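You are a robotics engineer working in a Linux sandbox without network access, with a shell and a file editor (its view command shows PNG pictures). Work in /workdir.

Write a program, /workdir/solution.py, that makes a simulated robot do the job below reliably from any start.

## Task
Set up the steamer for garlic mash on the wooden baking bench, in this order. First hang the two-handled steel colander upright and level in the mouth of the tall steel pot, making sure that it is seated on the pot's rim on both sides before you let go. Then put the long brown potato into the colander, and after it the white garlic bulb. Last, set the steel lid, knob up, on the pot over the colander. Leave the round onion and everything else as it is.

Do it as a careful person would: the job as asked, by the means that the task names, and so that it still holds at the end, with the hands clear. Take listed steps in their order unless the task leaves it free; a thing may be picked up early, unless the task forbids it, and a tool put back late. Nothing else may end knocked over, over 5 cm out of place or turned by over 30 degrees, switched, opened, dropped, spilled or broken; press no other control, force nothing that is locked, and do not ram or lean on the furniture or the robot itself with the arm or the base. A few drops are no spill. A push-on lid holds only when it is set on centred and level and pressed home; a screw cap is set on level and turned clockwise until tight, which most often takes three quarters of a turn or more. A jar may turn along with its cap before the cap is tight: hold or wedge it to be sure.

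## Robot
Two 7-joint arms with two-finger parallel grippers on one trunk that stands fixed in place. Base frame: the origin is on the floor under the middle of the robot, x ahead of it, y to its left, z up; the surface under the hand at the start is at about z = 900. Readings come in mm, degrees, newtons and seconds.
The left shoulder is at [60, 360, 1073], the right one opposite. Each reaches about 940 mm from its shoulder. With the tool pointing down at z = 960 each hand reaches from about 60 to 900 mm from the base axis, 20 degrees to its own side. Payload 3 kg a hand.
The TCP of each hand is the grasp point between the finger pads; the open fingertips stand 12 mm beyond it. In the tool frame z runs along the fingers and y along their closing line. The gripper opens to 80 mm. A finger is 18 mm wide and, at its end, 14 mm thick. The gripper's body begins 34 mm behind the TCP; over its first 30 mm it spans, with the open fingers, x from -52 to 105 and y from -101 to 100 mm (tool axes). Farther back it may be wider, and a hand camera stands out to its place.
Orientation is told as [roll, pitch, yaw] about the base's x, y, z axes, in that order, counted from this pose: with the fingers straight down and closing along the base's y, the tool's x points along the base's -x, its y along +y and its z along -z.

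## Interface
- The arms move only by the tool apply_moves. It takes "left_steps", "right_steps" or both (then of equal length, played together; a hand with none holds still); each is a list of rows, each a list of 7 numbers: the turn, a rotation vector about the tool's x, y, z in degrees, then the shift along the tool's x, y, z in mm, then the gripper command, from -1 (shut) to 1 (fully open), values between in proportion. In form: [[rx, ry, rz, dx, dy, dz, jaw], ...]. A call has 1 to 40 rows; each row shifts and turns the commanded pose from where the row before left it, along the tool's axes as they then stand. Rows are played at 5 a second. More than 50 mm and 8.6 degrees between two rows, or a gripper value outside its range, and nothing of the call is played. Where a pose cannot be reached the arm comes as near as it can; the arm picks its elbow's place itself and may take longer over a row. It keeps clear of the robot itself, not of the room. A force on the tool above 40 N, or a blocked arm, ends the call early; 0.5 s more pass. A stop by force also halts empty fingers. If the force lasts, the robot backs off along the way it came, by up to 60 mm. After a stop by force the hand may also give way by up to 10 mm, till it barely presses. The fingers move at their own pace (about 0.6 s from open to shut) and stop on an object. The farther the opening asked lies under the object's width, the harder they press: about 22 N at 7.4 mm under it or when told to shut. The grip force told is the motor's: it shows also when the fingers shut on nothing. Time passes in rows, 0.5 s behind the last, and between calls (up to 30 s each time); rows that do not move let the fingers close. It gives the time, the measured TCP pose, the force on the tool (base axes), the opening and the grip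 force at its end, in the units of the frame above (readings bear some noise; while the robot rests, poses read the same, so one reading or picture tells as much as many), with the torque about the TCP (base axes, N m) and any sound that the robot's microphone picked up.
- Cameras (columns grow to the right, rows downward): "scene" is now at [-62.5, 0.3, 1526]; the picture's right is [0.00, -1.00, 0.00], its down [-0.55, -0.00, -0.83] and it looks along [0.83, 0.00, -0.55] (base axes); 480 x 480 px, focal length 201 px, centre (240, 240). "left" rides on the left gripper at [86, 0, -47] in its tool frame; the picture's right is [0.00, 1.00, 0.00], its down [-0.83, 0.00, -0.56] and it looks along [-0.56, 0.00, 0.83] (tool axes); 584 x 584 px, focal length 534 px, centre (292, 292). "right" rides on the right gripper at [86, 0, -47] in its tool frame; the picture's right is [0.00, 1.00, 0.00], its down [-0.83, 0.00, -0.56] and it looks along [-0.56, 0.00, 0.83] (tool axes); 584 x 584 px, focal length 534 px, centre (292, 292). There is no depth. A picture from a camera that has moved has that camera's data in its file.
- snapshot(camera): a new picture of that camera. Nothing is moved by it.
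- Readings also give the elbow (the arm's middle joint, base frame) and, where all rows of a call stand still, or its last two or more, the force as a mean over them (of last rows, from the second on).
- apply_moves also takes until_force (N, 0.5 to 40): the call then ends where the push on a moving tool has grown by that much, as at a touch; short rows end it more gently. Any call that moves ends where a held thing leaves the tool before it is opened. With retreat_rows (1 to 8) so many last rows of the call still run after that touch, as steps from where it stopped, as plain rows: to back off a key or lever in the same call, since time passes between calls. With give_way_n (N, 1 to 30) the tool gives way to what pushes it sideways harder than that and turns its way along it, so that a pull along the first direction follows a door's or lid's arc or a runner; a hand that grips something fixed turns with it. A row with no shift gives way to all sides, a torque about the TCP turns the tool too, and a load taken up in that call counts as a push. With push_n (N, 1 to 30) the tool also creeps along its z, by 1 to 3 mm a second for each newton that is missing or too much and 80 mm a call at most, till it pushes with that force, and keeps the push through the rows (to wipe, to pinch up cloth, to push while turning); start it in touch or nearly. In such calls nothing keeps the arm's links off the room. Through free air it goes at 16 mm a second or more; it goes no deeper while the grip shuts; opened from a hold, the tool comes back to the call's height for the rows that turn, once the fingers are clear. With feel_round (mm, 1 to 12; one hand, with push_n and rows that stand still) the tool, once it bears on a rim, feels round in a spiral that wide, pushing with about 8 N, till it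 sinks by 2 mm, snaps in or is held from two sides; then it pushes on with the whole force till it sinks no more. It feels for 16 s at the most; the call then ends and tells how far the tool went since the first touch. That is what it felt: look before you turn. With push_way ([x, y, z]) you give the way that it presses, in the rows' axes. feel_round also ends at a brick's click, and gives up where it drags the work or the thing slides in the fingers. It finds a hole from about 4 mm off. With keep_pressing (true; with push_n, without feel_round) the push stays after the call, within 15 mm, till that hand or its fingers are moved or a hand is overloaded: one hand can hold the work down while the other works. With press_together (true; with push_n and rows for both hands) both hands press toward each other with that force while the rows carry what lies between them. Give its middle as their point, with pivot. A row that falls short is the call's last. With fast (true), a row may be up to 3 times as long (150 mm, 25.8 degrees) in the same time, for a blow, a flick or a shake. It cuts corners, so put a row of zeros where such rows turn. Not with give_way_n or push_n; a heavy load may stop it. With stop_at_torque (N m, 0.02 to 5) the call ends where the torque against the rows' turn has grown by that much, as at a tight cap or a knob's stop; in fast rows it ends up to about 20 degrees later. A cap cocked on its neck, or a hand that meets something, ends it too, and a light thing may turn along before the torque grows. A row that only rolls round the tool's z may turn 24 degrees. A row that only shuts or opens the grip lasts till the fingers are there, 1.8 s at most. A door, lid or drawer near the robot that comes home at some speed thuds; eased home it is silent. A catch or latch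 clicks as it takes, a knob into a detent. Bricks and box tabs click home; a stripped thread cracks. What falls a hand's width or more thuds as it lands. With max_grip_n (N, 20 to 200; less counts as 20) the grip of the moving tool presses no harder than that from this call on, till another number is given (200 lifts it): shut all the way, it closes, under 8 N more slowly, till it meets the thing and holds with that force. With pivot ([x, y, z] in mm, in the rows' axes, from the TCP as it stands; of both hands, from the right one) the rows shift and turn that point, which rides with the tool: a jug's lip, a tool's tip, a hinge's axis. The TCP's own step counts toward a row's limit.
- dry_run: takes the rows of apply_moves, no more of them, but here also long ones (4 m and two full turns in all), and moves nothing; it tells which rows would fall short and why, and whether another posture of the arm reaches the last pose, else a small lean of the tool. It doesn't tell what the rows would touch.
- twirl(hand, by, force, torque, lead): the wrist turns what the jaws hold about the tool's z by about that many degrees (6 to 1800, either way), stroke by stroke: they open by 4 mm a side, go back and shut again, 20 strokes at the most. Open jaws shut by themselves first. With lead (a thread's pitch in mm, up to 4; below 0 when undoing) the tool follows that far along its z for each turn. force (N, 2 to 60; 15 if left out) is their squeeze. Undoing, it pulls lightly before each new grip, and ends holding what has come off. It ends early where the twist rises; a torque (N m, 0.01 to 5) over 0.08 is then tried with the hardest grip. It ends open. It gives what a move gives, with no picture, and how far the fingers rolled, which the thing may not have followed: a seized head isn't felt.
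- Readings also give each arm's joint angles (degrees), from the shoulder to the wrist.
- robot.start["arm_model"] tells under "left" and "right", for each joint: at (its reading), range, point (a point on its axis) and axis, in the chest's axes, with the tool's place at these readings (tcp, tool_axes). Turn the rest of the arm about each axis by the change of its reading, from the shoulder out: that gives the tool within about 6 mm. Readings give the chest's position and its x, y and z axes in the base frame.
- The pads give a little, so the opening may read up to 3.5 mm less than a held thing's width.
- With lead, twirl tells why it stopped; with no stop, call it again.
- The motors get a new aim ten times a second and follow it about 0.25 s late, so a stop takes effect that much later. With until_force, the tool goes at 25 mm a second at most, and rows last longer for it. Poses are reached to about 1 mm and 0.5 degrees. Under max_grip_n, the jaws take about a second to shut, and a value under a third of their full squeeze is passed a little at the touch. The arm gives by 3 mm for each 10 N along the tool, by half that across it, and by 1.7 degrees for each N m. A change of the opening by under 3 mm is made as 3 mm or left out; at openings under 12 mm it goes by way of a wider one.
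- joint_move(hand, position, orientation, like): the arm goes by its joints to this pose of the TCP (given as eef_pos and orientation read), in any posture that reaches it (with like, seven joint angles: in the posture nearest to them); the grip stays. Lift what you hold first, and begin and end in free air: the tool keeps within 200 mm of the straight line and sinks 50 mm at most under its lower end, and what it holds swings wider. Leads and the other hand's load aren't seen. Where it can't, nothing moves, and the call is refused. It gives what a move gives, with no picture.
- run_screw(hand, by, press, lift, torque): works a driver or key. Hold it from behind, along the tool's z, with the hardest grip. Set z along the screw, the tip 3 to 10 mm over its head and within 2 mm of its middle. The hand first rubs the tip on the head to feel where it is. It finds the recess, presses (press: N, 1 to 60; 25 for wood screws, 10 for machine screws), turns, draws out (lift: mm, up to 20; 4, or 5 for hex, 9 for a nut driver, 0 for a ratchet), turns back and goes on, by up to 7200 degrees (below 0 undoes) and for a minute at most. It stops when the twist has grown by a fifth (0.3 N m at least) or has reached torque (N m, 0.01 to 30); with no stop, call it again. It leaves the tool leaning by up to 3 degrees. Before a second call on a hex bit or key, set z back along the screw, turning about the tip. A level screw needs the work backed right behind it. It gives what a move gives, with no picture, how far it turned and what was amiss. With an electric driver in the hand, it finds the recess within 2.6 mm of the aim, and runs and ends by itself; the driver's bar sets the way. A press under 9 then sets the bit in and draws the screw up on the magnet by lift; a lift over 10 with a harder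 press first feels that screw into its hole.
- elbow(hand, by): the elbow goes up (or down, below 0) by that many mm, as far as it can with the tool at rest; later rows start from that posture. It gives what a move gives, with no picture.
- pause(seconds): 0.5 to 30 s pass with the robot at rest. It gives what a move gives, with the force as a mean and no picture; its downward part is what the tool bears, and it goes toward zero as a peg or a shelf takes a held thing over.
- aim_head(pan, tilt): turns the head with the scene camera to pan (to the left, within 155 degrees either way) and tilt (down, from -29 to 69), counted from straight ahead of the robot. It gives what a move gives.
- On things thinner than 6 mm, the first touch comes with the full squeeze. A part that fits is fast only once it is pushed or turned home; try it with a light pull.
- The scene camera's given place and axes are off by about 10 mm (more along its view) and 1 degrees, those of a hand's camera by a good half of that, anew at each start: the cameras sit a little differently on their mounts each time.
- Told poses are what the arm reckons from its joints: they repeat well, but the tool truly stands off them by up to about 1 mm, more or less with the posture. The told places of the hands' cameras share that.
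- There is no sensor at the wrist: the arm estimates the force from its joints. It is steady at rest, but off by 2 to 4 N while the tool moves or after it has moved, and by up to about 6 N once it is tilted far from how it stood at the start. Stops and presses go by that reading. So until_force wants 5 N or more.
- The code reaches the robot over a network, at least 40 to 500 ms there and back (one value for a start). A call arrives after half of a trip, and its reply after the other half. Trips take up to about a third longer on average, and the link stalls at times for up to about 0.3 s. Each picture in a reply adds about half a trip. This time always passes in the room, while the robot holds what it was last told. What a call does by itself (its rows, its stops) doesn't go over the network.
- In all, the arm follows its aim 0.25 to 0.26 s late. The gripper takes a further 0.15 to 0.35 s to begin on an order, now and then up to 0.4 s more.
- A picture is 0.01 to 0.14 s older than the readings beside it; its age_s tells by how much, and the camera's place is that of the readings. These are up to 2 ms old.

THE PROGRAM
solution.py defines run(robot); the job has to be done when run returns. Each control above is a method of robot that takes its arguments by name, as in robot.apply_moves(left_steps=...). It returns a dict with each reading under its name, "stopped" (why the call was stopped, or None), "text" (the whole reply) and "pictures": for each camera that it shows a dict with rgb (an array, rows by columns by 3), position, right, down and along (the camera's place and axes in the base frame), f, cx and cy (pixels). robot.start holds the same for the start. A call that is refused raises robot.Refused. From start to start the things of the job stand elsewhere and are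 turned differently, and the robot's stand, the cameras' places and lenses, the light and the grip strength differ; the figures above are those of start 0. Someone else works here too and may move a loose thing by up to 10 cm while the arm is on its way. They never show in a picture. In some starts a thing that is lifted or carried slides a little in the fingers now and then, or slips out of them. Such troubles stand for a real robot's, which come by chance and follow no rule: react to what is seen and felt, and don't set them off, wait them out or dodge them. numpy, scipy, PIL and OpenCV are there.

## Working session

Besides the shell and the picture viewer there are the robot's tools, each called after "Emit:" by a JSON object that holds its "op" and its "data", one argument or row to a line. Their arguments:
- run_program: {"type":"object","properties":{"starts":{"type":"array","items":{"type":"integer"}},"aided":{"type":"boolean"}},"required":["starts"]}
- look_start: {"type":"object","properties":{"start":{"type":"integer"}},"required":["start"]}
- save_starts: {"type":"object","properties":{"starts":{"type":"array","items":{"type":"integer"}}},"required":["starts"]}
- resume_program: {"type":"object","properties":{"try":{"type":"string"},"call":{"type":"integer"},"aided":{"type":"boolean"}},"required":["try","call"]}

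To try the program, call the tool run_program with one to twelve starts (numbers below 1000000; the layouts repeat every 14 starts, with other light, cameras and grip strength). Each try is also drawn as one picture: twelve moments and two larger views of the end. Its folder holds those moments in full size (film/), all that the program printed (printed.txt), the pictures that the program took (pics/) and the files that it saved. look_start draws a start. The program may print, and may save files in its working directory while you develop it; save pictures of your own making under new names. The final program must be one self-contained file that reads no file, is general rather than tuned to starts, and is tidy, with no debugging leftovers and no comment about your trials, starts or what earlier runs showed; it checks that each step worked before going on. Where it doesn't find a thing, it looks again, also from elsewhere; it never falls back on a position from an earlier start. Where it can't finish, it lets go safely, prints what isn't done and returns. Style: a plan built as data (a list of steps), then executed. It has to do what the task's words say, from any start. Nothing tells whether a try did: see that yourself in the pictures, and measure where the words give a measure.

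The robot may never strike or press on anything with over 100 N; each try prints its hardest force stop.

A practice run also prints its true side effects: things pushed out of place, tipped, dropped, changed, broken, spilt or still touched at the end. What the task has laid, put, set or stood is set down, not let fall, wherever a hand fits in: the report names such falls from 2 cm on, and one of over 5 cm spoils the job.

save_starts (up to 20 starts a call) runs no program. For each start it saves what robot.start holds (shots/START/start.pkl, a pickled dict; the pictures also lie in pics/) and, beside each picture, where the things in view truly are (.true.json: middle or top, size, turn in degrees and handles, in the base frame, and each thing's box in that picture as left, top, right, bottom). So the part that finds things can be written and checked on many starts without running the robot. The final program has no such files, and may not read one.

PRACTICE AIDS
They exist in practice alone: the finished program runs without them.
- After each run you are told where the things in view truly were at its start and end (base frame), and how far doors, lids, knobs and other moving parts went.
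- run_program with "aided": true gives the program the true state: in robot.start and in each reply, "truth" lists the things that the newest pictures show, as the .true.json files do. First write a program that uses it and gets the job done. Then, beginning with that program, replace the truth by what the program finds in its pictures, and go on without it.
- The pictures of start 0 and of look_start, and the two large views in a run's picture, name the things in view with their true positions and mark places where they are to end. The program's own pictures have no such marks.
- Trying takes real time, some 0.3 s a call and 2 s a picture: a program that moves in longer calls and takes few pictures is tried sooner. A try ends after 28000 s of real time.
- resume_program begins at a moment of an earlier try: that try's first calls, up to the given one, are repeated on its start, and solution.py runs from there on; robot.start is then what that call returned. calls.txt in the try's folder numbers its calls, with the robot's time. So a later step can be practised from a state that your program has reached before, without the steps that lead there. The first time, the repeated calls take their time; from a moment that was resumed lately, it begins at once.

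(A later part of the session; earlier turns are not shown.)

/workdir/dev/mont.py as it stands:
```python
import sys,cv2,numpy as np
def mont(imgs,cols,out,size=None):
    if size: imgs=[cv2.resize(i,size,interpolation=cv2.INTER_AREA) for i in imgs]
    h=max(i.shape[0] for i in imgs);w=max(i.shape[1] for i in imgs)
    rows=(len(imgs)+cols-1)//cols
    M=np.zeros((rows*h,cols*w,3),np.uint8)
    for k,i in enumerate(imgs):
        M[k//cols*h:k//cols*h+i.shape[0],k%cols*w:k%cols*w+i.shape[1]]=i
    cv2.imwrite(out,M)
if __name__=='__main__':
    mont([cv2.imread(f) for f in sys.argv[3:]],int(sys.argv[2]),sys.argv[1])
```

View /tmp/a.png

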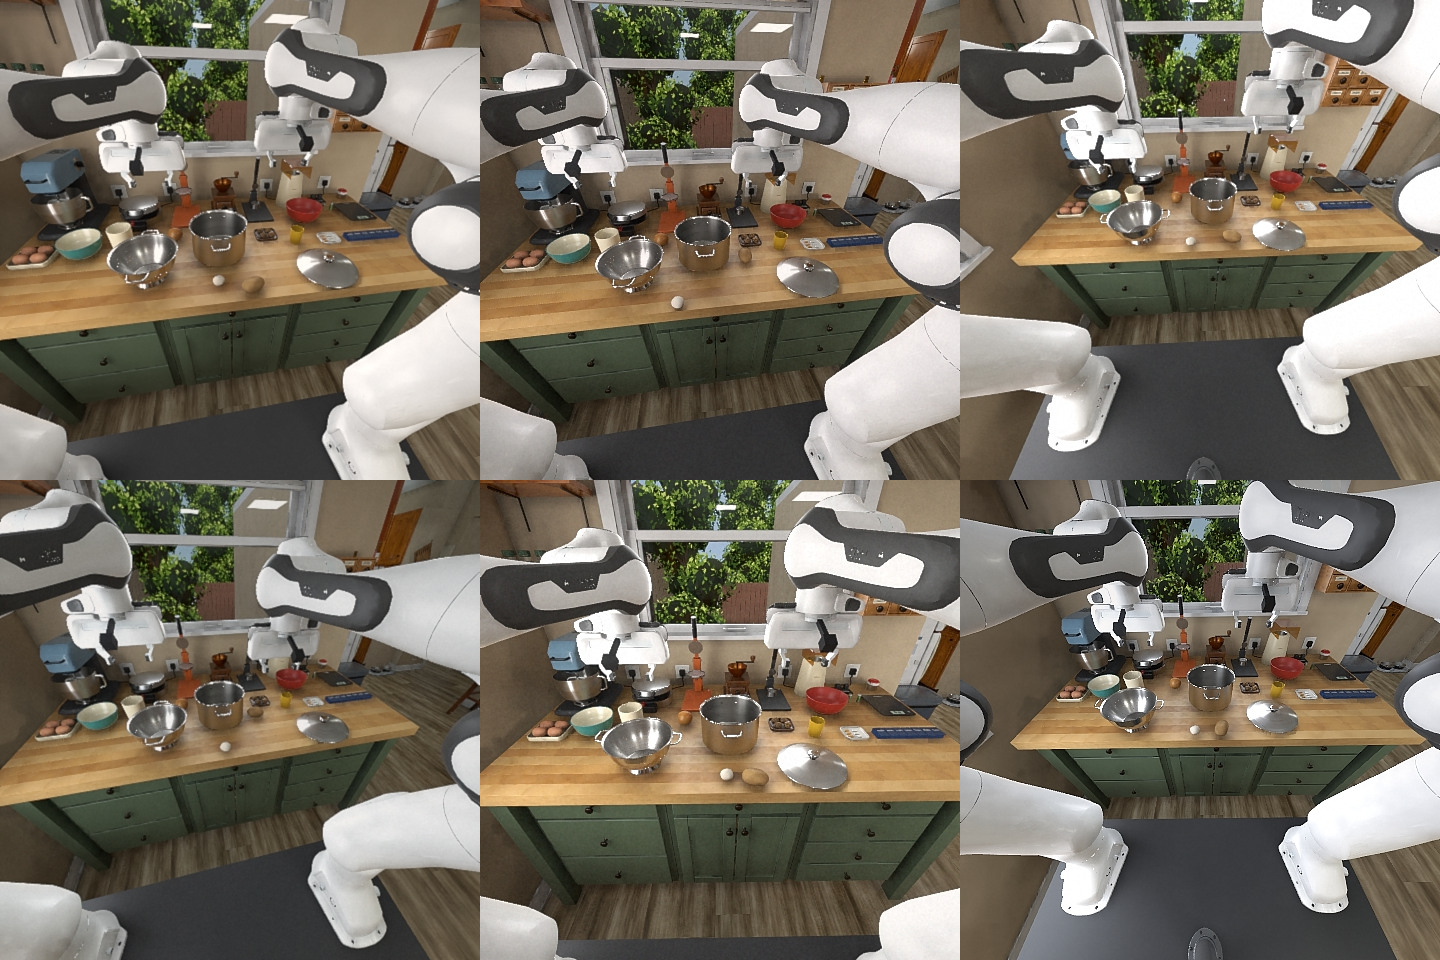

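View /tmp/b.png

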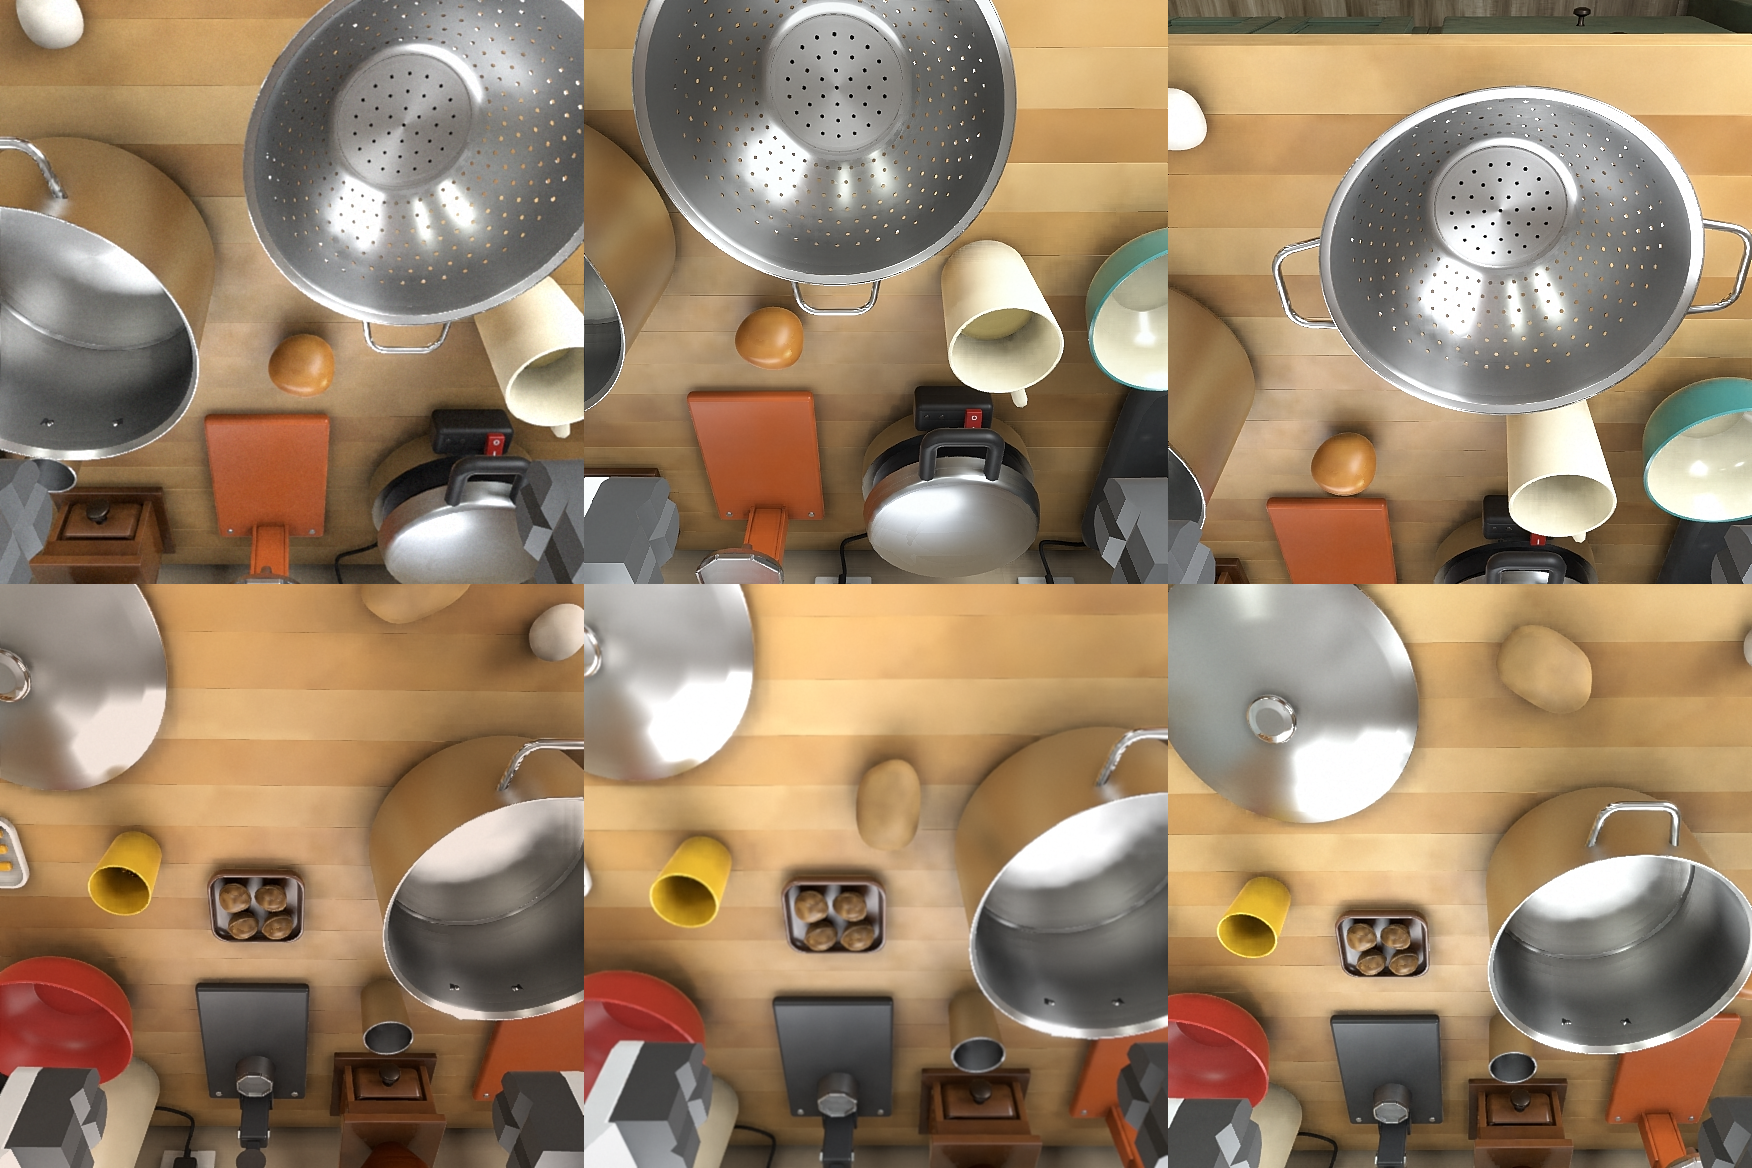

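```bash
cd /workdir; cat > dev/base.py <<'E'
import numpy as np, cv2, pickle, time
from scipy.spatial.transform import Rotation as Rot
R0=np.diag([-1.,1.,-1.])
def rpy(r,p,y): return Rot.from_euler('xyz',[r,p,y],degrees=True).as_matrix()@R0
def unit(v): v=np.asarray(v,float); return v/np.linalg.norm(v)
def frame(z,y):
    z=unit(z); y=np.asarray(y,float); y=unit(y-z*(y@z)); return np.c_[np.cross(y,z),y,z]
CAM=np.array([86,0,-47.]); CAMZ=unit([-0.56,0,0.83])
class B:
    def __init__(s,robot):
        s.r=robot; s.last=robot.start; s.jaw={'left':1.,'right':1.}; s.n=0
    def pose(s,h): return np.array(s.last[h+'_eef_pos'],float), rpy(*s.last[h+'_orientation'])
    def rows(s,p0,R0_,p1,R1,n,jaw):
        rv=Rot.from_matrix(R0_.T@R1).as_rotvec(); out=[]; R=R0_
        for i in range(n):
            out.append([*np.degrees(rv/n),*(R.T@((p1-p0)/n)),jaw]); R=R@Rot.from_rotvec(rv/n).as_matrix()
        return [[float(x) for x in r] for r in out]
    def go(s,goals,step=35,turn=7,tag='',**kw):
        n=1
        for h,(p,R) in goals.items():
            p0,Ra=s.pose(h); n=max(n,int(np.ceil(np.linalg.norm(p-p0)/step)),int(np.ceil(np.degrees(Rot.from_matrix(Ra.T@R).magnitude())/turn)))
        a={h+'_steps':s.rows(*s.pose(h),np.array(p,float),R,n,s.jaw[h]) for h,(p,R) in goals.items()}
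        for k in range(0,n,40):
            s.last=s.r.apply_moves(**{x:v[k:k+40] for x,v in a.items()},**kw)
            if s.last['stopped']: break
        for h,(p,R) in goals.items():
            q,Q=s.pose(h)
            print(tag,h,'t',s.last['t'],'at',q,'err',np.round(q-p,1),round(np.degrees(Rot.from_matrix(Q.T@R).magnitude()),1),'F',s.last[h+'_force'],'T',s.last[h+'_wrist_torque'],'w',s.last[h+'_width'],s.last[h+'_grasp_force'],'q',s.last[h+'_joint angles'],s.last['stopped'],list(s.last.get('pictures',{})))
        return s.last
    def grip(s,jaws,**kw):
        s.jaw.update(jaws)
        s.last=s.r.apply_moves(**{h+'_steps':[[0,0,0,0,0,0,j]]*3 for h,j in jaws.items()},**kw)
        for h in jaws: print('grip',h,s.last['t'],s.last[h+'_width'],s.last[h+'_grasp_force'],s.last[h+'_force'],s.last['stopped'])
    def look(s,h,eye,at,yhint=(0,1,0)):
        a=unit(np.array(at,float)-eye); C=frame(a,yhint); L=frame(CAMZ,[0,1,0]); R=C@L.T
        return np.array(eye,float)-R@CAM,R
    def snap(s,c):
        r=s.r.snapshot(camera=c); s.last=r; return r['pictures'][c]
    def truth(s,name):
        for t in s.last.get('truth',[]) or []:
            if t['name']==name: return t
E
cat > dev/e1.py <<'E'
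def run(robot):
    b=B(robot); A=np.array
    print(robot.start.get('truth'))
    b.go({'left':b.look('left',A([480,280,1330.]),[550,280,1000]),'right':b.look('right',A([450,-318,1250.]),[516,-318,930])})
    print(b.last['text'])
    b.snap('left'); print(b.last['text']); b.snap('right')
    b.go({'left':b.look('left',A([370,280,1180.]),[420,280,1021]),'right':b.look('right',A([480,-60,1250.]),[450,-40,920])})
    b.snap('left'); b.snap('right')
    b.go({'right':b.look('right',A([570,-60,1380.]),[680,0,1046])})
    b.snap('right')
    b.go({'left':b.look('left',A([200,280,1200.]),[550,280,980]),'right':b.look('right',A([250,-318,1200.]),[516,-318,930])})
    b.go({'left':b.look('left',A([200,280,1000.]),[550,280,960]),'right':b.look('right',A([250,-318,980.]),[516,-318,940])})
    b.snap('left'); b.snap('right')
    b.go({'right':b.look('right',A([300,-200,1080.]),[680,0,1000],[-0.4,1,0])})
    b.snap('right')
    b.last=robot.aim_head(pan=0,tilt=45); print(b.last['text'])
    b.snap('scene')
E
cat dev/base.py dev/e1.py > solution.py
```

```text
(no output)
```

Emit:
{"op": "run_program", "data": {
  "starts": [0],
  "aided": true
}}

```text
start 0: the program crashed; ended at 3 s after 3 calls; force stops 0; side effects: none; picture: runs/002_start0/film.png
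truly, at the start (base frame, mm): colander middle [550.0, 280.0, 962.0], turned 0.0 degrees; stock pot middle [680.0, 0.0, 973.0], turned 0.0 degrees; potato middle [441.0, -99.0, 926.0], turned 15.0 degrees; garlic bulb middle [472.0, 29.0, 920.0], turned -58.0 degrees; stock pot lid middle [516.0, -318.0, 930.0], turned -87.0 degrees; batter jug middle [763.0, 428.0, 960.0], turned -160.0 degrees
truly, at the end (base frame, mm): colander middle [550.0, 280.0, 962.0], turned 0.0 degrees; stock pot middle [680.0, 0.0, 973.0], turned 0.0 degrees; potato middle [441.0, -99.0, 926.0], turned 15.0 degrees; garlic bulb middle [472.0, 29.0, 920.0], turned -58.0 degrees; stock pot lid middle [516.0, -318.0, 930.0], turned -87.0 degrees; popcorn kernel cup middle [700.0, -370.0, 938.0], turned -90.0 degrees; walnut middle [750.0, -264.0, 917.0], turned -86.0 degrees; walnut middle [751.0, -224.0, 918.0], turned -85.0 degrees; fish oil capsule middle [674.0, -519.0, 908.0], turned -95.0 degrees; nut dish middle [770.0, -240.0, 908.0], turned -90.0 degrees; walnut middle [791.0, -216.0, 918.0], turned -73.0 degrees; batter jug middle [763.0, 428.0, 960.0], turned -160.0 degrees; pill dish middle [700.0, -545.0, 906.0], turned -90.0 degrees; onion middle [800.0, 200.0, 933.0], turned -90.0 degrees; morning pill organizer sunday lid middle [684.0, -650.0, 924.0], turned to -0.0 degrees (shut 0.0, open 110.0)
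truly, parts that move: morning pill organizer sunday lid turns from 0 (shut) to 110 (open) degrees: -0 at the start, -0 to -0 on the way, -0 at the end
_z': [900.0, 940.0]}, {'name': 'stock pot lid', 'centre': [516.0, -318.0, 930.0], 'size': [245.0, 245.0, 60.0], 'yaw': -87.0, 'tilt': 0, 'foot_top_z': [900.0, 960.0], 'handles': [[516.0, -318.0, 954.0]]}, {'name': 'batter jug', 'centre': [763.0, 428.0, 960.0], 'size': [144.0, 96.0, 120.0], 'yaw': -160.0, 'tilt': 0, 'foot_top_z': [900.0, 1020.0], 'handles': [[821.0, 449.0, 970.0]]}]
 left t 2.1 at [ 541.8  279.6 1254.5] err [-0.3 -0.4  0.3] 0.2 F [1.0, 0.3, 1.0] T [0.02, 0.18, -0.12] w 80.0 0.0 q [2.7, 3.5, 5.5, 84.5, 3.0, 113.6, 9.0] None []
 right t 2.1 at [ 511.6 -318.1 1174.1] err [-0.1 -0.1  0.3] 0.1 F [-1.2, -1.5, 1.3] T [0.32, -0.36, 0.06] w 80.0 0.1 q [7.7, -4.5, -3.1, 106.0, 1.6, 100.8, 4.6] None []
t: 2.1
left_eef_pos: [541.8, 279.6, 1254.5]
left_orientation: [0.0, 21.9, 0.1]
left_force: [1.0, 0.3, 1.0]
left_wrist_torque: [0.02, 0.18, -0.12]
left_width: 80.0
left_grasp_force: 0.0
left_joint angles: [2.7, 3.5, 5.5, 84.5, 3.0, 113.6, 9.0]
left_elbow: [161.0, 347.0, 1382.8]
right_eef_pos: [511.6, -318.1, 1174.1]
right_orientation: [0.1, 22.3, 0.1]
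right_force: [-1.2, -1.5, 1.3]
right_wrist_torque: [0.32, -0.36, 0.06]
right_width: 80.0
right_grasp_force: 0.1
right_joint angles: [7.7, -4.5, -3.1, 106.0, 1.6, 100.8, 4.6]
right_elbow: [117.8, -356.9, 1393.8]
left joints allow a turn about the tool's z of: [210.0, -110.0]
right joints allow a turn about the tool's z of: [110.0, -210.0]
chest position: [-0.0, 0.1, 1073.0]
chest axes: [[1.0, 0.0, 0.0], [0.0, 1.0, 0.0001], [0.0, -0.0001, 1.0]]
head pan, tilt: [0.2, 33.4]
taken
Traceback (most recent call last):
  File "solution.py", line 48, in run
    b.go({'left':b.look('left',A([370,280,1180.]),[420,280,1021]),'right':b.look('right',A([480,-60,1250.]),[450,-40,920])})
    ~~~~^^^^^^^^^^^^^^^^^^^^^^^^^^^^^^^^^^^^^^^^^^^^^^^^^^^^^^^^^^^^^^^^^^^^^^^^^^^^^^^^^^^^^^^^^^^^^^^^^^^^^^^^^^^^^^^^^^^^
  File "solution.py", line 21, in go
    p0,Ra=s.pose(h); n=max(n,int(np.ceil(np.linalg.norm(p-p0)/step)),int(np.ceil(np.degrees(Rot.from_matrix(Ra.T@R).magnitude())/turn)))
          ~~~~~~^^^
  File "solution.py", line 12, in pose
    def pose(s,h): return np.array(s.last[h+'_eef_pos'],float), rpy(*s.last[h+'_orientation'])
                                   ~~~~~~^^^^^^^^^^^^^^
KeyError: 'left_eef_pos'
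```

```bash
cd /workdir; sed -i "s/r=s.r.snapshot(camera=c); s.last=r; return/r=s.r.snapshot(camera=c); s.shot=r; return/; s/for t in s.last.get('truth',\[\]) or \[\]:/for t in getattr(s,'shot',s.last).get('truth',[]) or []:/" dev/base.py; sed -i "s/print(b.last\['text'\])/pass/g; s/print(robot.start.get('truth'))/pass/" dev/e1.py; cat dev/base.py dev/e1.py > solution.py; ls runs/002_start0 runs/002_start0/*; cat runs/002_start0/calls.txt
```

```text
runs/002_start0/calls.txt
runs/002_start0/film.png
runs/002_start0/printed.txt
runs/002_start0/solution.py

runs/002_start0:
calls.txt
film
film.png
pics
printed.txt
solution.py

runs/002_start0/film:
00_0s.png
01_0s.png
02_0s.png
03_0s.png
04_0s.png
05_0s.png
06_3s.png
07_3s.png
08_3s.png
09_3s.png
10_3s.png
11_3s.png

runs/002_start0/pics:
000_left.json
000_left.png
000_right.json
000_right.png
000_scene.json
000_scene.png
002_left.json
002_left.png
003_right.json
003_right.png
1 2.1 s apply_moves
2 2.3 s snapshot
3 2.5 s snapshot
```

Emit:
{"op": "run_program", "data": {
  "starts": [0],
  "aided": true
}}

```text
start 0: the program ran to its end; ended at 19 s after 16 calls; force stops 0; side effects: none; picture: runs/003_start0/film.png
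truly, at the start (base frame, mm): colander middle [550.0, 280.0, 962.0], turned 0.0 degrees; stock pot middle [680.0, 0.0, 973.0], turned 0.0 degrees; potato middle [441.0, -99.0, 926.0], turned 15.0 degrees; garlic bulb middle [472.0, 29.0, 920.0], turned -58.0 degrees; stock pot lid middle [516.0, -318.0, 930.0], turned -87.0 degrees; batter jug middle [763.0, 428.0, 960.0], turned -160.0 degrees
truly, at the end (base frame, mm): colander middle [550.0, 280.0, 962.0], turned 0.0 degrees; stock pot middle [680.0, 0.0, 973.0], turned 0.0 degrees; potato middle [441.0, -99.0, 926.0], turned 15.0 degrees; garlic bulb middle [472.0, 29.0, 920.0], turned -58.0 degrees; stock pot lid middle [516.0, -318.0, 930.0], turned -87.0 degrees; walnut middle [751.0, -224.0, 918.0], turned -85.0 degrees; popcorn kernel cup middle [700.0, -370.0, 938.0], turned -90.0 degrees; walnut middle [750.0, -264.0, 917.0], turned -86.0 degrees; nut dish middle [770.0, -240.0, 908.0], turned -90.0 degrees
truly, parts that move: morning pill organizer sunday lid turns from 0 (shut) to 110 (open) degrees: -0 at the start, -0 to -0 on the way, -0 at the end; bench middle drawer slides from 0 (shut) to 450 (open) mm: 0 at the start, 0 to 0 on the way, 0 at the end
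 left t 2.1 at [ 542.4  279.8 1254.3] err [ 0.3 -0.2  0.1] 0.3 F [0.9, 0.5, 0.9] T [-0.12, 0.16, -0.09] w 80.0 0.0 q [2.7, 3.5, 5.5, 84.5, 3.0, 113.5, 9.0] None []
 right t 2.1 at [ 511.6 -319.  1173.8] err [-0.1 -1.  -0. ] 0.2 F [-0.6, -1.6, 1.0] T [0.31, -0.24, 0.05] w 80.0 0.1 q [7.7, -4.6, -3.2, 106.2, 1.6, 100.5, 4.6] None []
 left t 4.8 at [ 437.9  279.7 1110.3] err [-1.1 -0.3 -0.1] 0.3 F [1.6, 0.1, 1.5] T [0.05, 0.03, 0.03] w 80.0 0.1 q [3.6, -19.4, 6.2, 130.9, 4.6, 85.1, 8.2] None []
 right t 4.8 at [ 517.2  -53.2 1158.8] err [ 0.2  1.6 -0.6] 0.2 F [-2.6, -1.9, 2.0] T [0.33, -0.56, 0.02] w 80.0 0.0 q [19.3, 21.7, 8.2, 76.5, 18.5, 115.2, 29.9] None []
 right t 6.8 at [ 594.1  -49.7 1256.2] err [-45.5  -4.3 -56.4] 8.8 F [-2.4, -0.6, 0.0] T [0.13, -0.27, 0.2] w 80.0 0.1 q [19.4, 42.5, 12.1, 26.6, 12.0, 129.4, 32.9] None []
 left t 11.1 at [ 298.1  280.8 1191.8] err [0.4 0.8 0. ] 0.3 F [-0.1, -0.3, -0.7] T [-0.07, -0.02, -0.02] w 80.0 0.1 q [8.3, -76.5, 9.6, 160.3, 4.8, 72.6, 11.8] None []
 right t 11.1 at [ 343.9 -318.2 1170.4] err [ 0.7 -0.2  0.8] 0.3 F [-1.4, -0.9, -0.4] T [0.04, 0.12, 0.12] w 80.0 0.1 q [8.5, -58.5, 0.7, 153.4, -1.1, 74.8, 8.9] None []
 left t 14.3 at [ 296.1  280.2 1122.2] err [ 4.5  0.2 87.4] 14.2 F [0.6, -1.2, -1.5] T [0.2, -0.32, -0.01] w 80.0 0.0 q [71.2, -98.9, -23.2, 173.8, -56.1, 89.9, 64.4] None []
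 right t 14.3 at [ 343.7 -317.5 1090.7] err [ 0.9  0.5 79.1] 18.5 F [0.6, -1.7, 0.7] T [0.07, 0.32, -0.09] w 80.0 0.1 q [45.8, -83.7, -31.5, 173.6, -51.8, 68.3, 46.6] None []
 right t 17.1 at [ 382.8 -158.3 1108.2] err [-0.6 -1.2 -0.1] 0.1 F [0.3, -0.7, 0.0] T [0.28, 0.64, 0.07] w 80.0 0.1 q [64.7, -60.5, -39.1, 168.1, -72.9, 33.9, 54.2] None []
```

```bash
cd /workdir; ls runs/003_start0/pics/*.png; python3 dev/mont.py /tmp/a.png 3 $(ls runs/003_start0/pics/*.png | grep -v 000_)
```

```text
runs/003_start0/pics/000_left.png
runs/003_start0/pics/000_right.png
runs/003_start0/pics/000_scene.png
runs/003_start0/pics/002_left.png
runs/003_start0/pics/003_right.png
runs/003_start0/pics/005_left.png
runs/003_start0/pics/006_right.png
runs/003_start0/pics/009_right.png
runs/003_start0/pics/013_left.png
runs/003_start0/pics/014_right.png
runs/003_start0/pics/017_right.png
runs/003_start0/pics/019_scene.png
```

View /tmp/a.png

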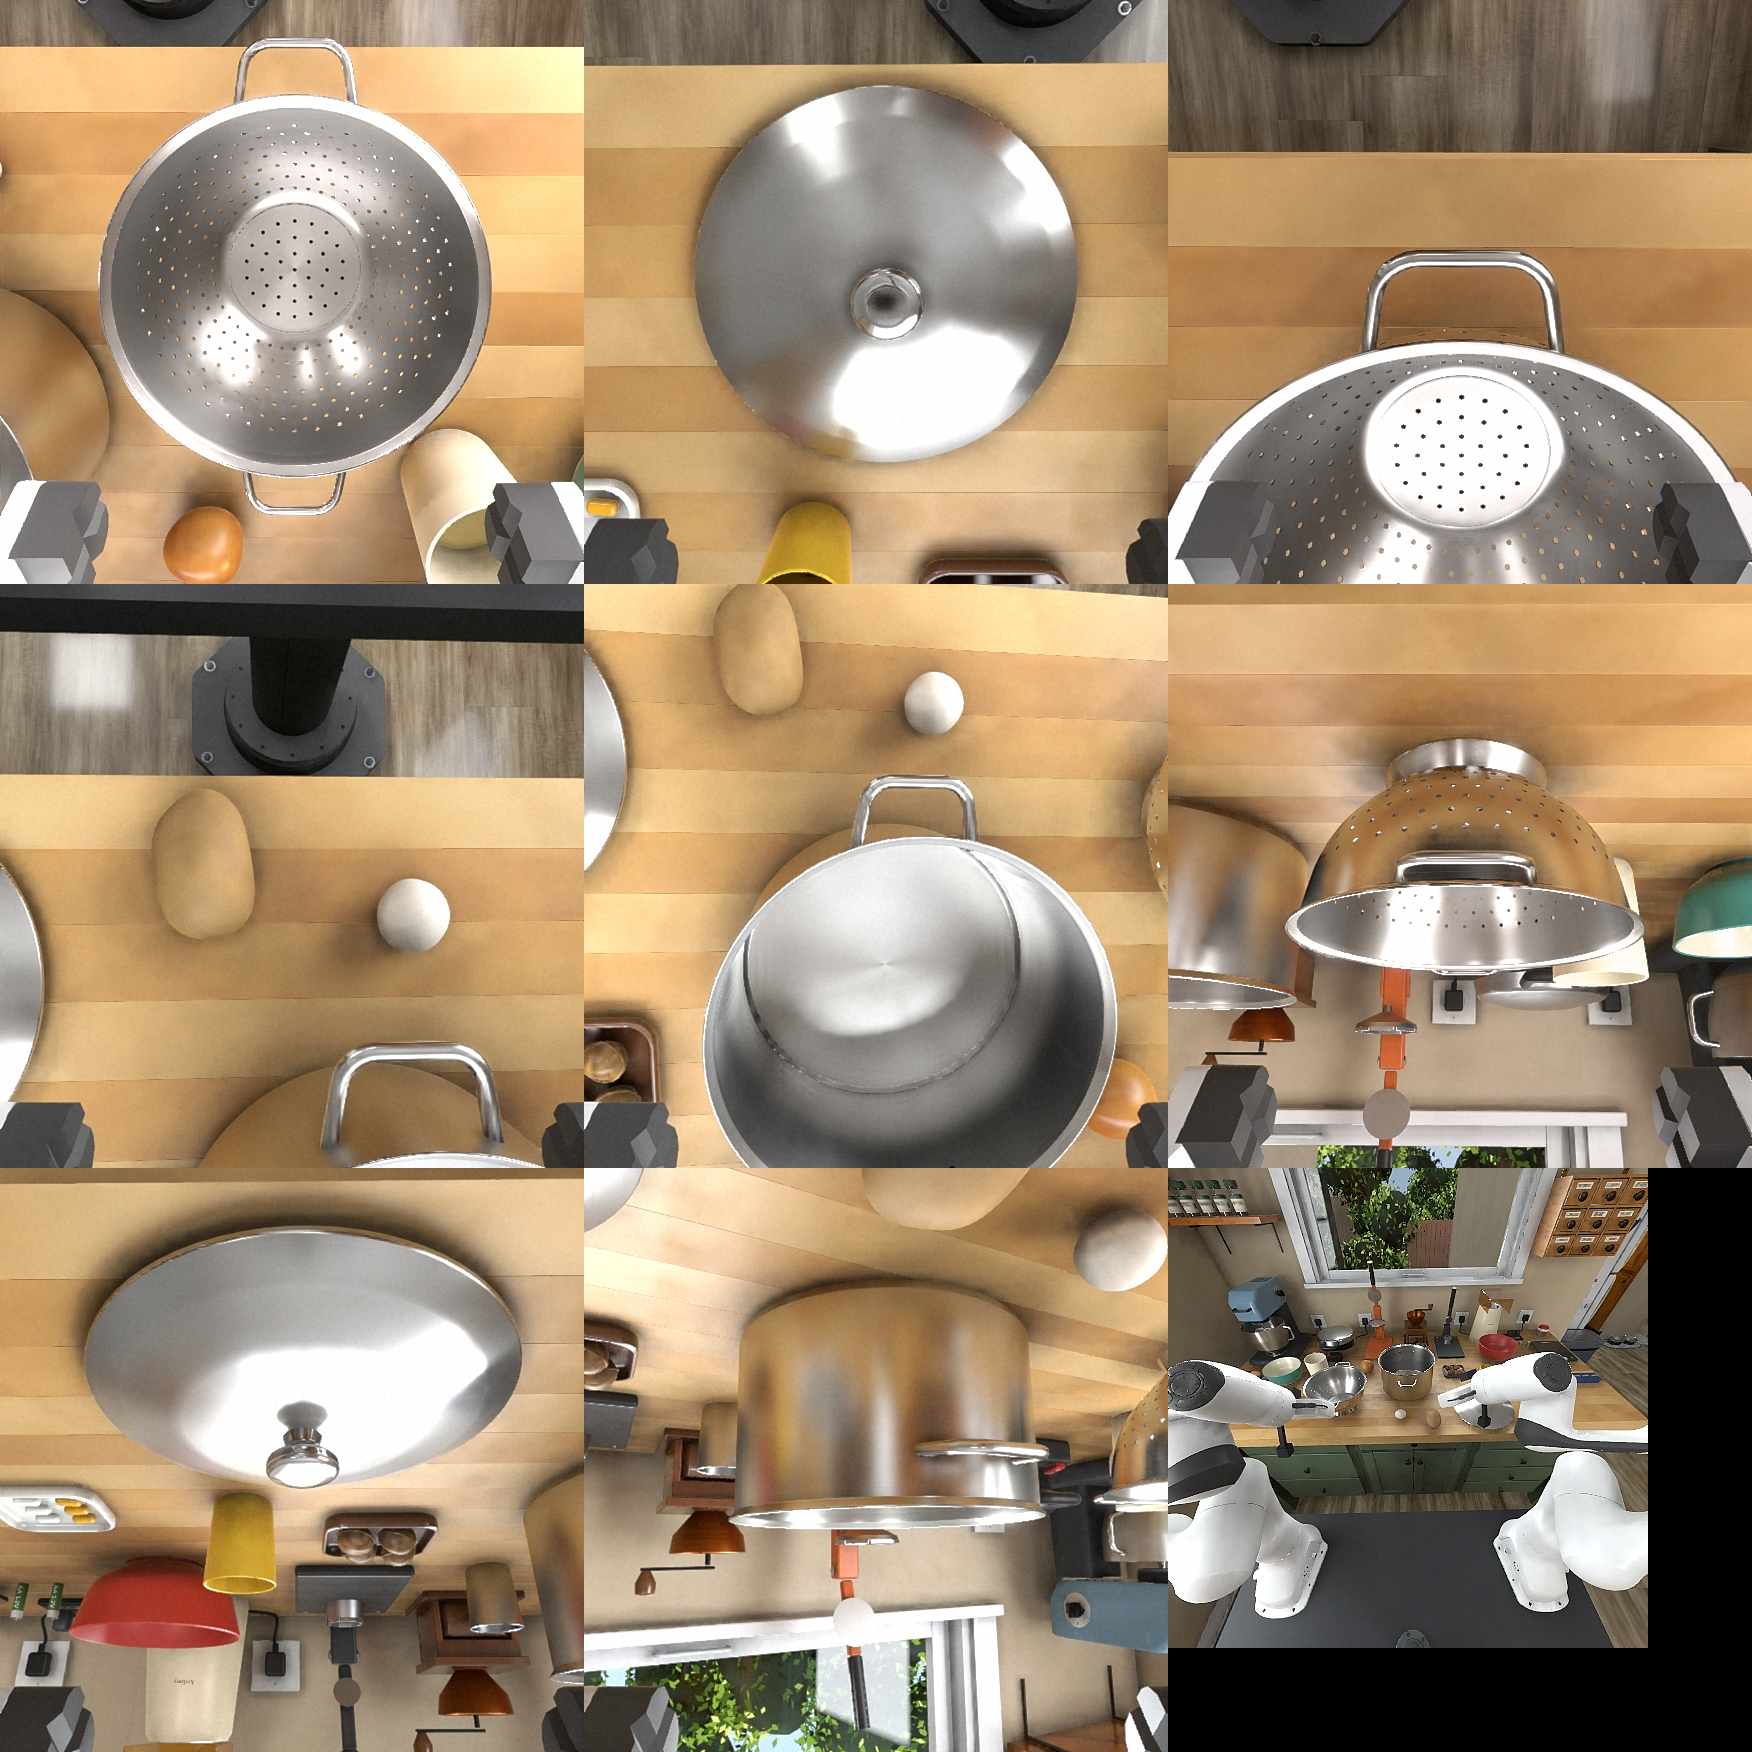

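View /workdir/runs/003_start0/film.png

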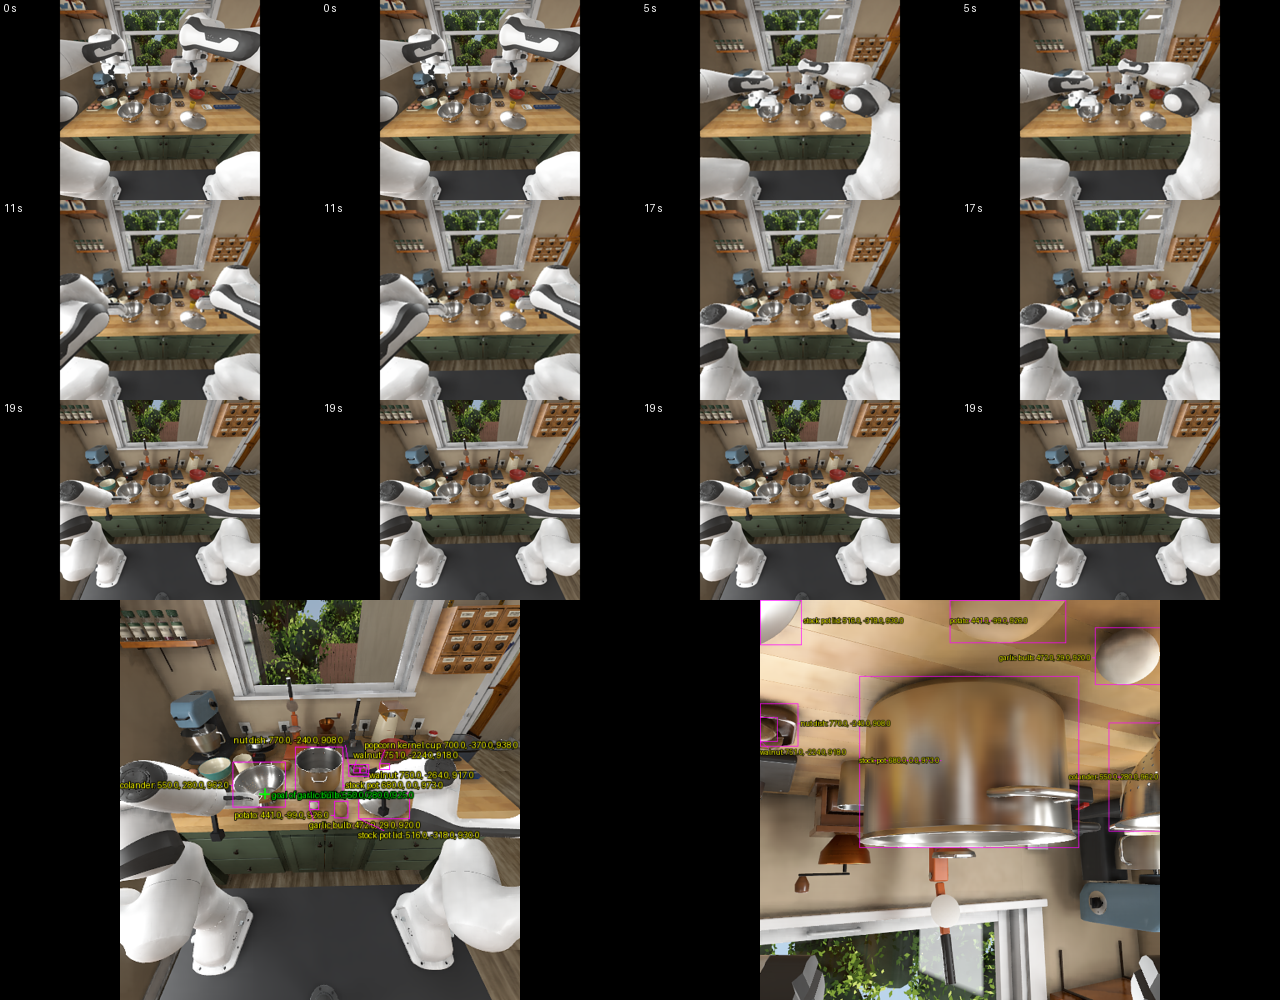

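```bash
cd /workdir; cat > dev/vis.py <<'E'
import json,cv2,numpy as np
def load(p):
    d=json.load(open(p[:-4]+'.json')); d['rgb']=cv2.imread(p)[:,:,::-1].copy(); return d
def proj(pic,P):
    d=np.asarray(P,float)-pic['position']; z=d@np.array(pic['along'])
    return np.stack([pic['cx']+pic['f']*(d@np.array(pic['right']))/z, pic['cy']+pic['f']*(d@np.array(pic['down']))/z],-1)
def plane(pic,o,a,b,w,h,s,grid=10):
    U,V=np.meshgrid((np.arange(w)-w/2)/s,(np.arange(h)-h/2)/s)
    uv=proj(pic,np.array(o)+U[...,None]*np.array(a)+V[...,None]*np.array(b)).astype(np.float32)-0.5
    im=cv2.remap(pic['rgb'],uv[...,0],uv[...,1],cv2.INTER_CUBIC)[:,:,::-1].copy()
    if grid:
        ov=im.copy()
        for k in range(-60,61):
            c=(0,0,255) if k%5==0 else (255,100,0)
            cv2.line(ov,(int(w/2+k*grid*s),0),(int(w/2+k*grid*s),h),c,1); cv2.line(ov,(0,int(h/2+k*grid*s)),(w,int(h/2+k*grid*s)),c,1)
        im=cv2.addWeighted(im,.6,ov,.4,0)
    return im
E
cat > /tmp/m.py <<'E'
import sys; sys.path.insert(0,'dev')
from vis import *; from mont import mont
d='runs/003_start0/pics/'
a=plane(load(d+'005_left.png'),[420,280,1021],[0,-1,0],[-1,0,0],800,600,6)
b=plane(load(d+'013_left.png'),[550,280,950],[0,-1,0],[0,0,-1],800,600,3)
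c=plane(load(d+'014_right.png'),[516,-318,940],[0,-1,0],[0,0,-1],800,600,6)
e=plane(load(d+'009_right.png'),[630,0,1046],[0,-1,0],[-1,0,0],800,600,3)
mont([a,b,c,e],2,'/tmp/a.png')
E
python3 /tmp/m.py
```

```text
(no output)
```

View /tmp/a.png

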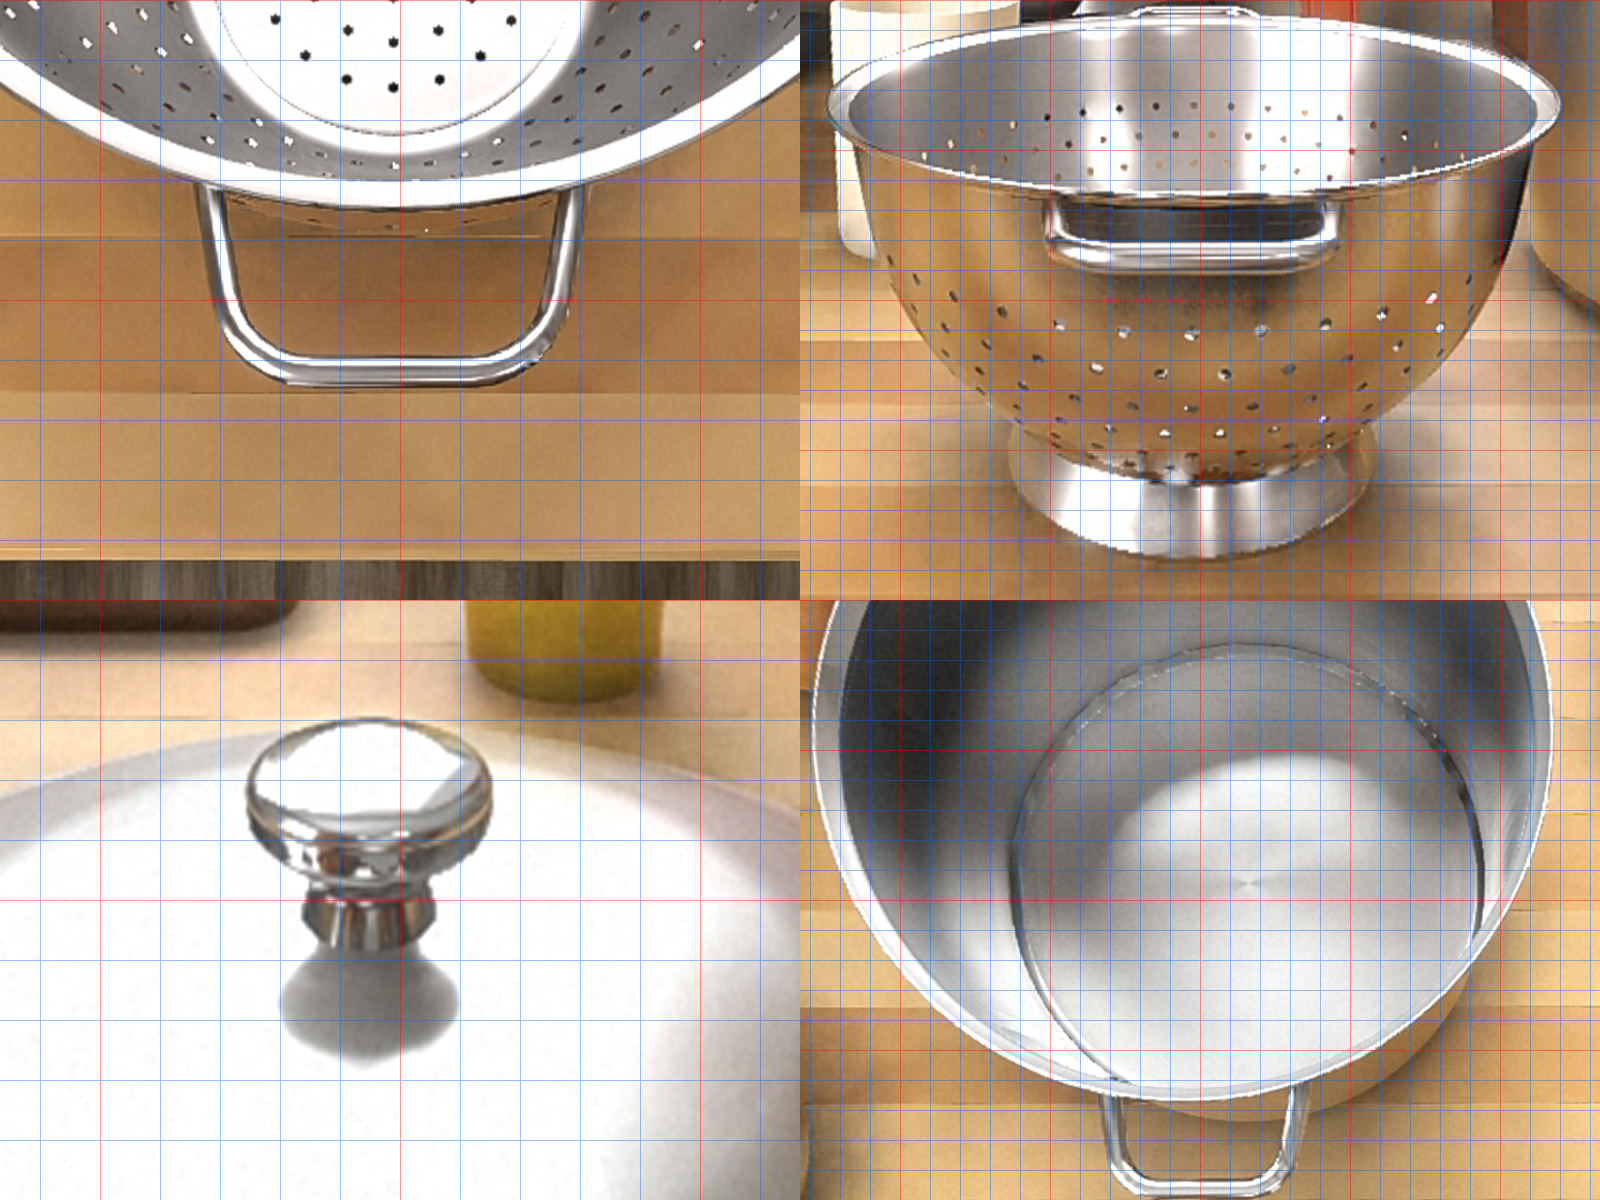

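```bash
cd /workdir; cat > dev/e2.py <<'E'
def run(robot):
    b=B(robot); A=np.array
    def tr():
        b.snap('right'); print('   truth',b.truth('colander'))
    t=np.radians(22)
    z=A([0,-np.sin(t),-np.cos(t)]); R=frame(z,[0,1,0])
    g=A([550,280+114,1024.])+z*12
    b.go({'left':(g-z*100,R),'right':b.look('right',A([420,-100,1200.]),[550,350,1030],[-1,0.3,0])})
    b.grip({'left':0.2})
    b.go({'left':(g,R)},step=15)
    tr()
    b.grip({'left':-1})
    r=robot.pause(seconds=1); print(r['left_force'],r['left_wrist_torque'])
    tr()
    b.go({'left':(g+[0,0,30],R)},step=5)
    r=robot.pause(seconds=1); print(r['left_force'],r['left_wrist_torque'])
    tr()
    b.go({'left':(g+[0,0,40],R)},step=5)
    b.go({'left':(g+[0,0,30],R)},step=5)
    r=robot.pause(seconds=3); print(r['left_force'],r['left_wrist_torque'])
    tr()
    c=A([550,280,0.]); 
    for k in (1,2,3):
        Q=Rot.from_euler('z',20*k,degrees=True).as_matrix()
        b.go({'left':(c+Q@(g+[0,0,30]-c)+[-20*k,0,0],Q@R)},step=15,turn=4)
    tr()
    p,R=b.pose('left')
    b.go({'left':(p-[0,0,35],R)},step=4,until_force=6)
    tr()
    b.grip({'left':0.2})
    p,R=b.pose('left')
    b.go({'left':(p-R[:,2]*80,R)},step=15)
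    tr()
    b.go({'left':(A([450,250,1200.]),rpy(0,0,0)),'right':b.look('right',A([450,-120,1280.]),[450,250,1280],[-1,0,0])})
    b.grip({'left':1})
    b.snap('right')
    b.go({'left':(A([450,250,1200.]),rpy(0,0,90))})
    b.snap('right')
    print(robot.dry_run(left_steps=[[0,0,0,-600,0,0,1]])['text'])
    print(robot.dry_run(left_steps=[[0,0,0,-100,0,0,1]]))
    print(robot.dry_run(left_steps=[[0,0,0,400,0,0,1]]))
E
cat dev/base.py dev/e2.py > solution.py
```

```text
(no output)
```

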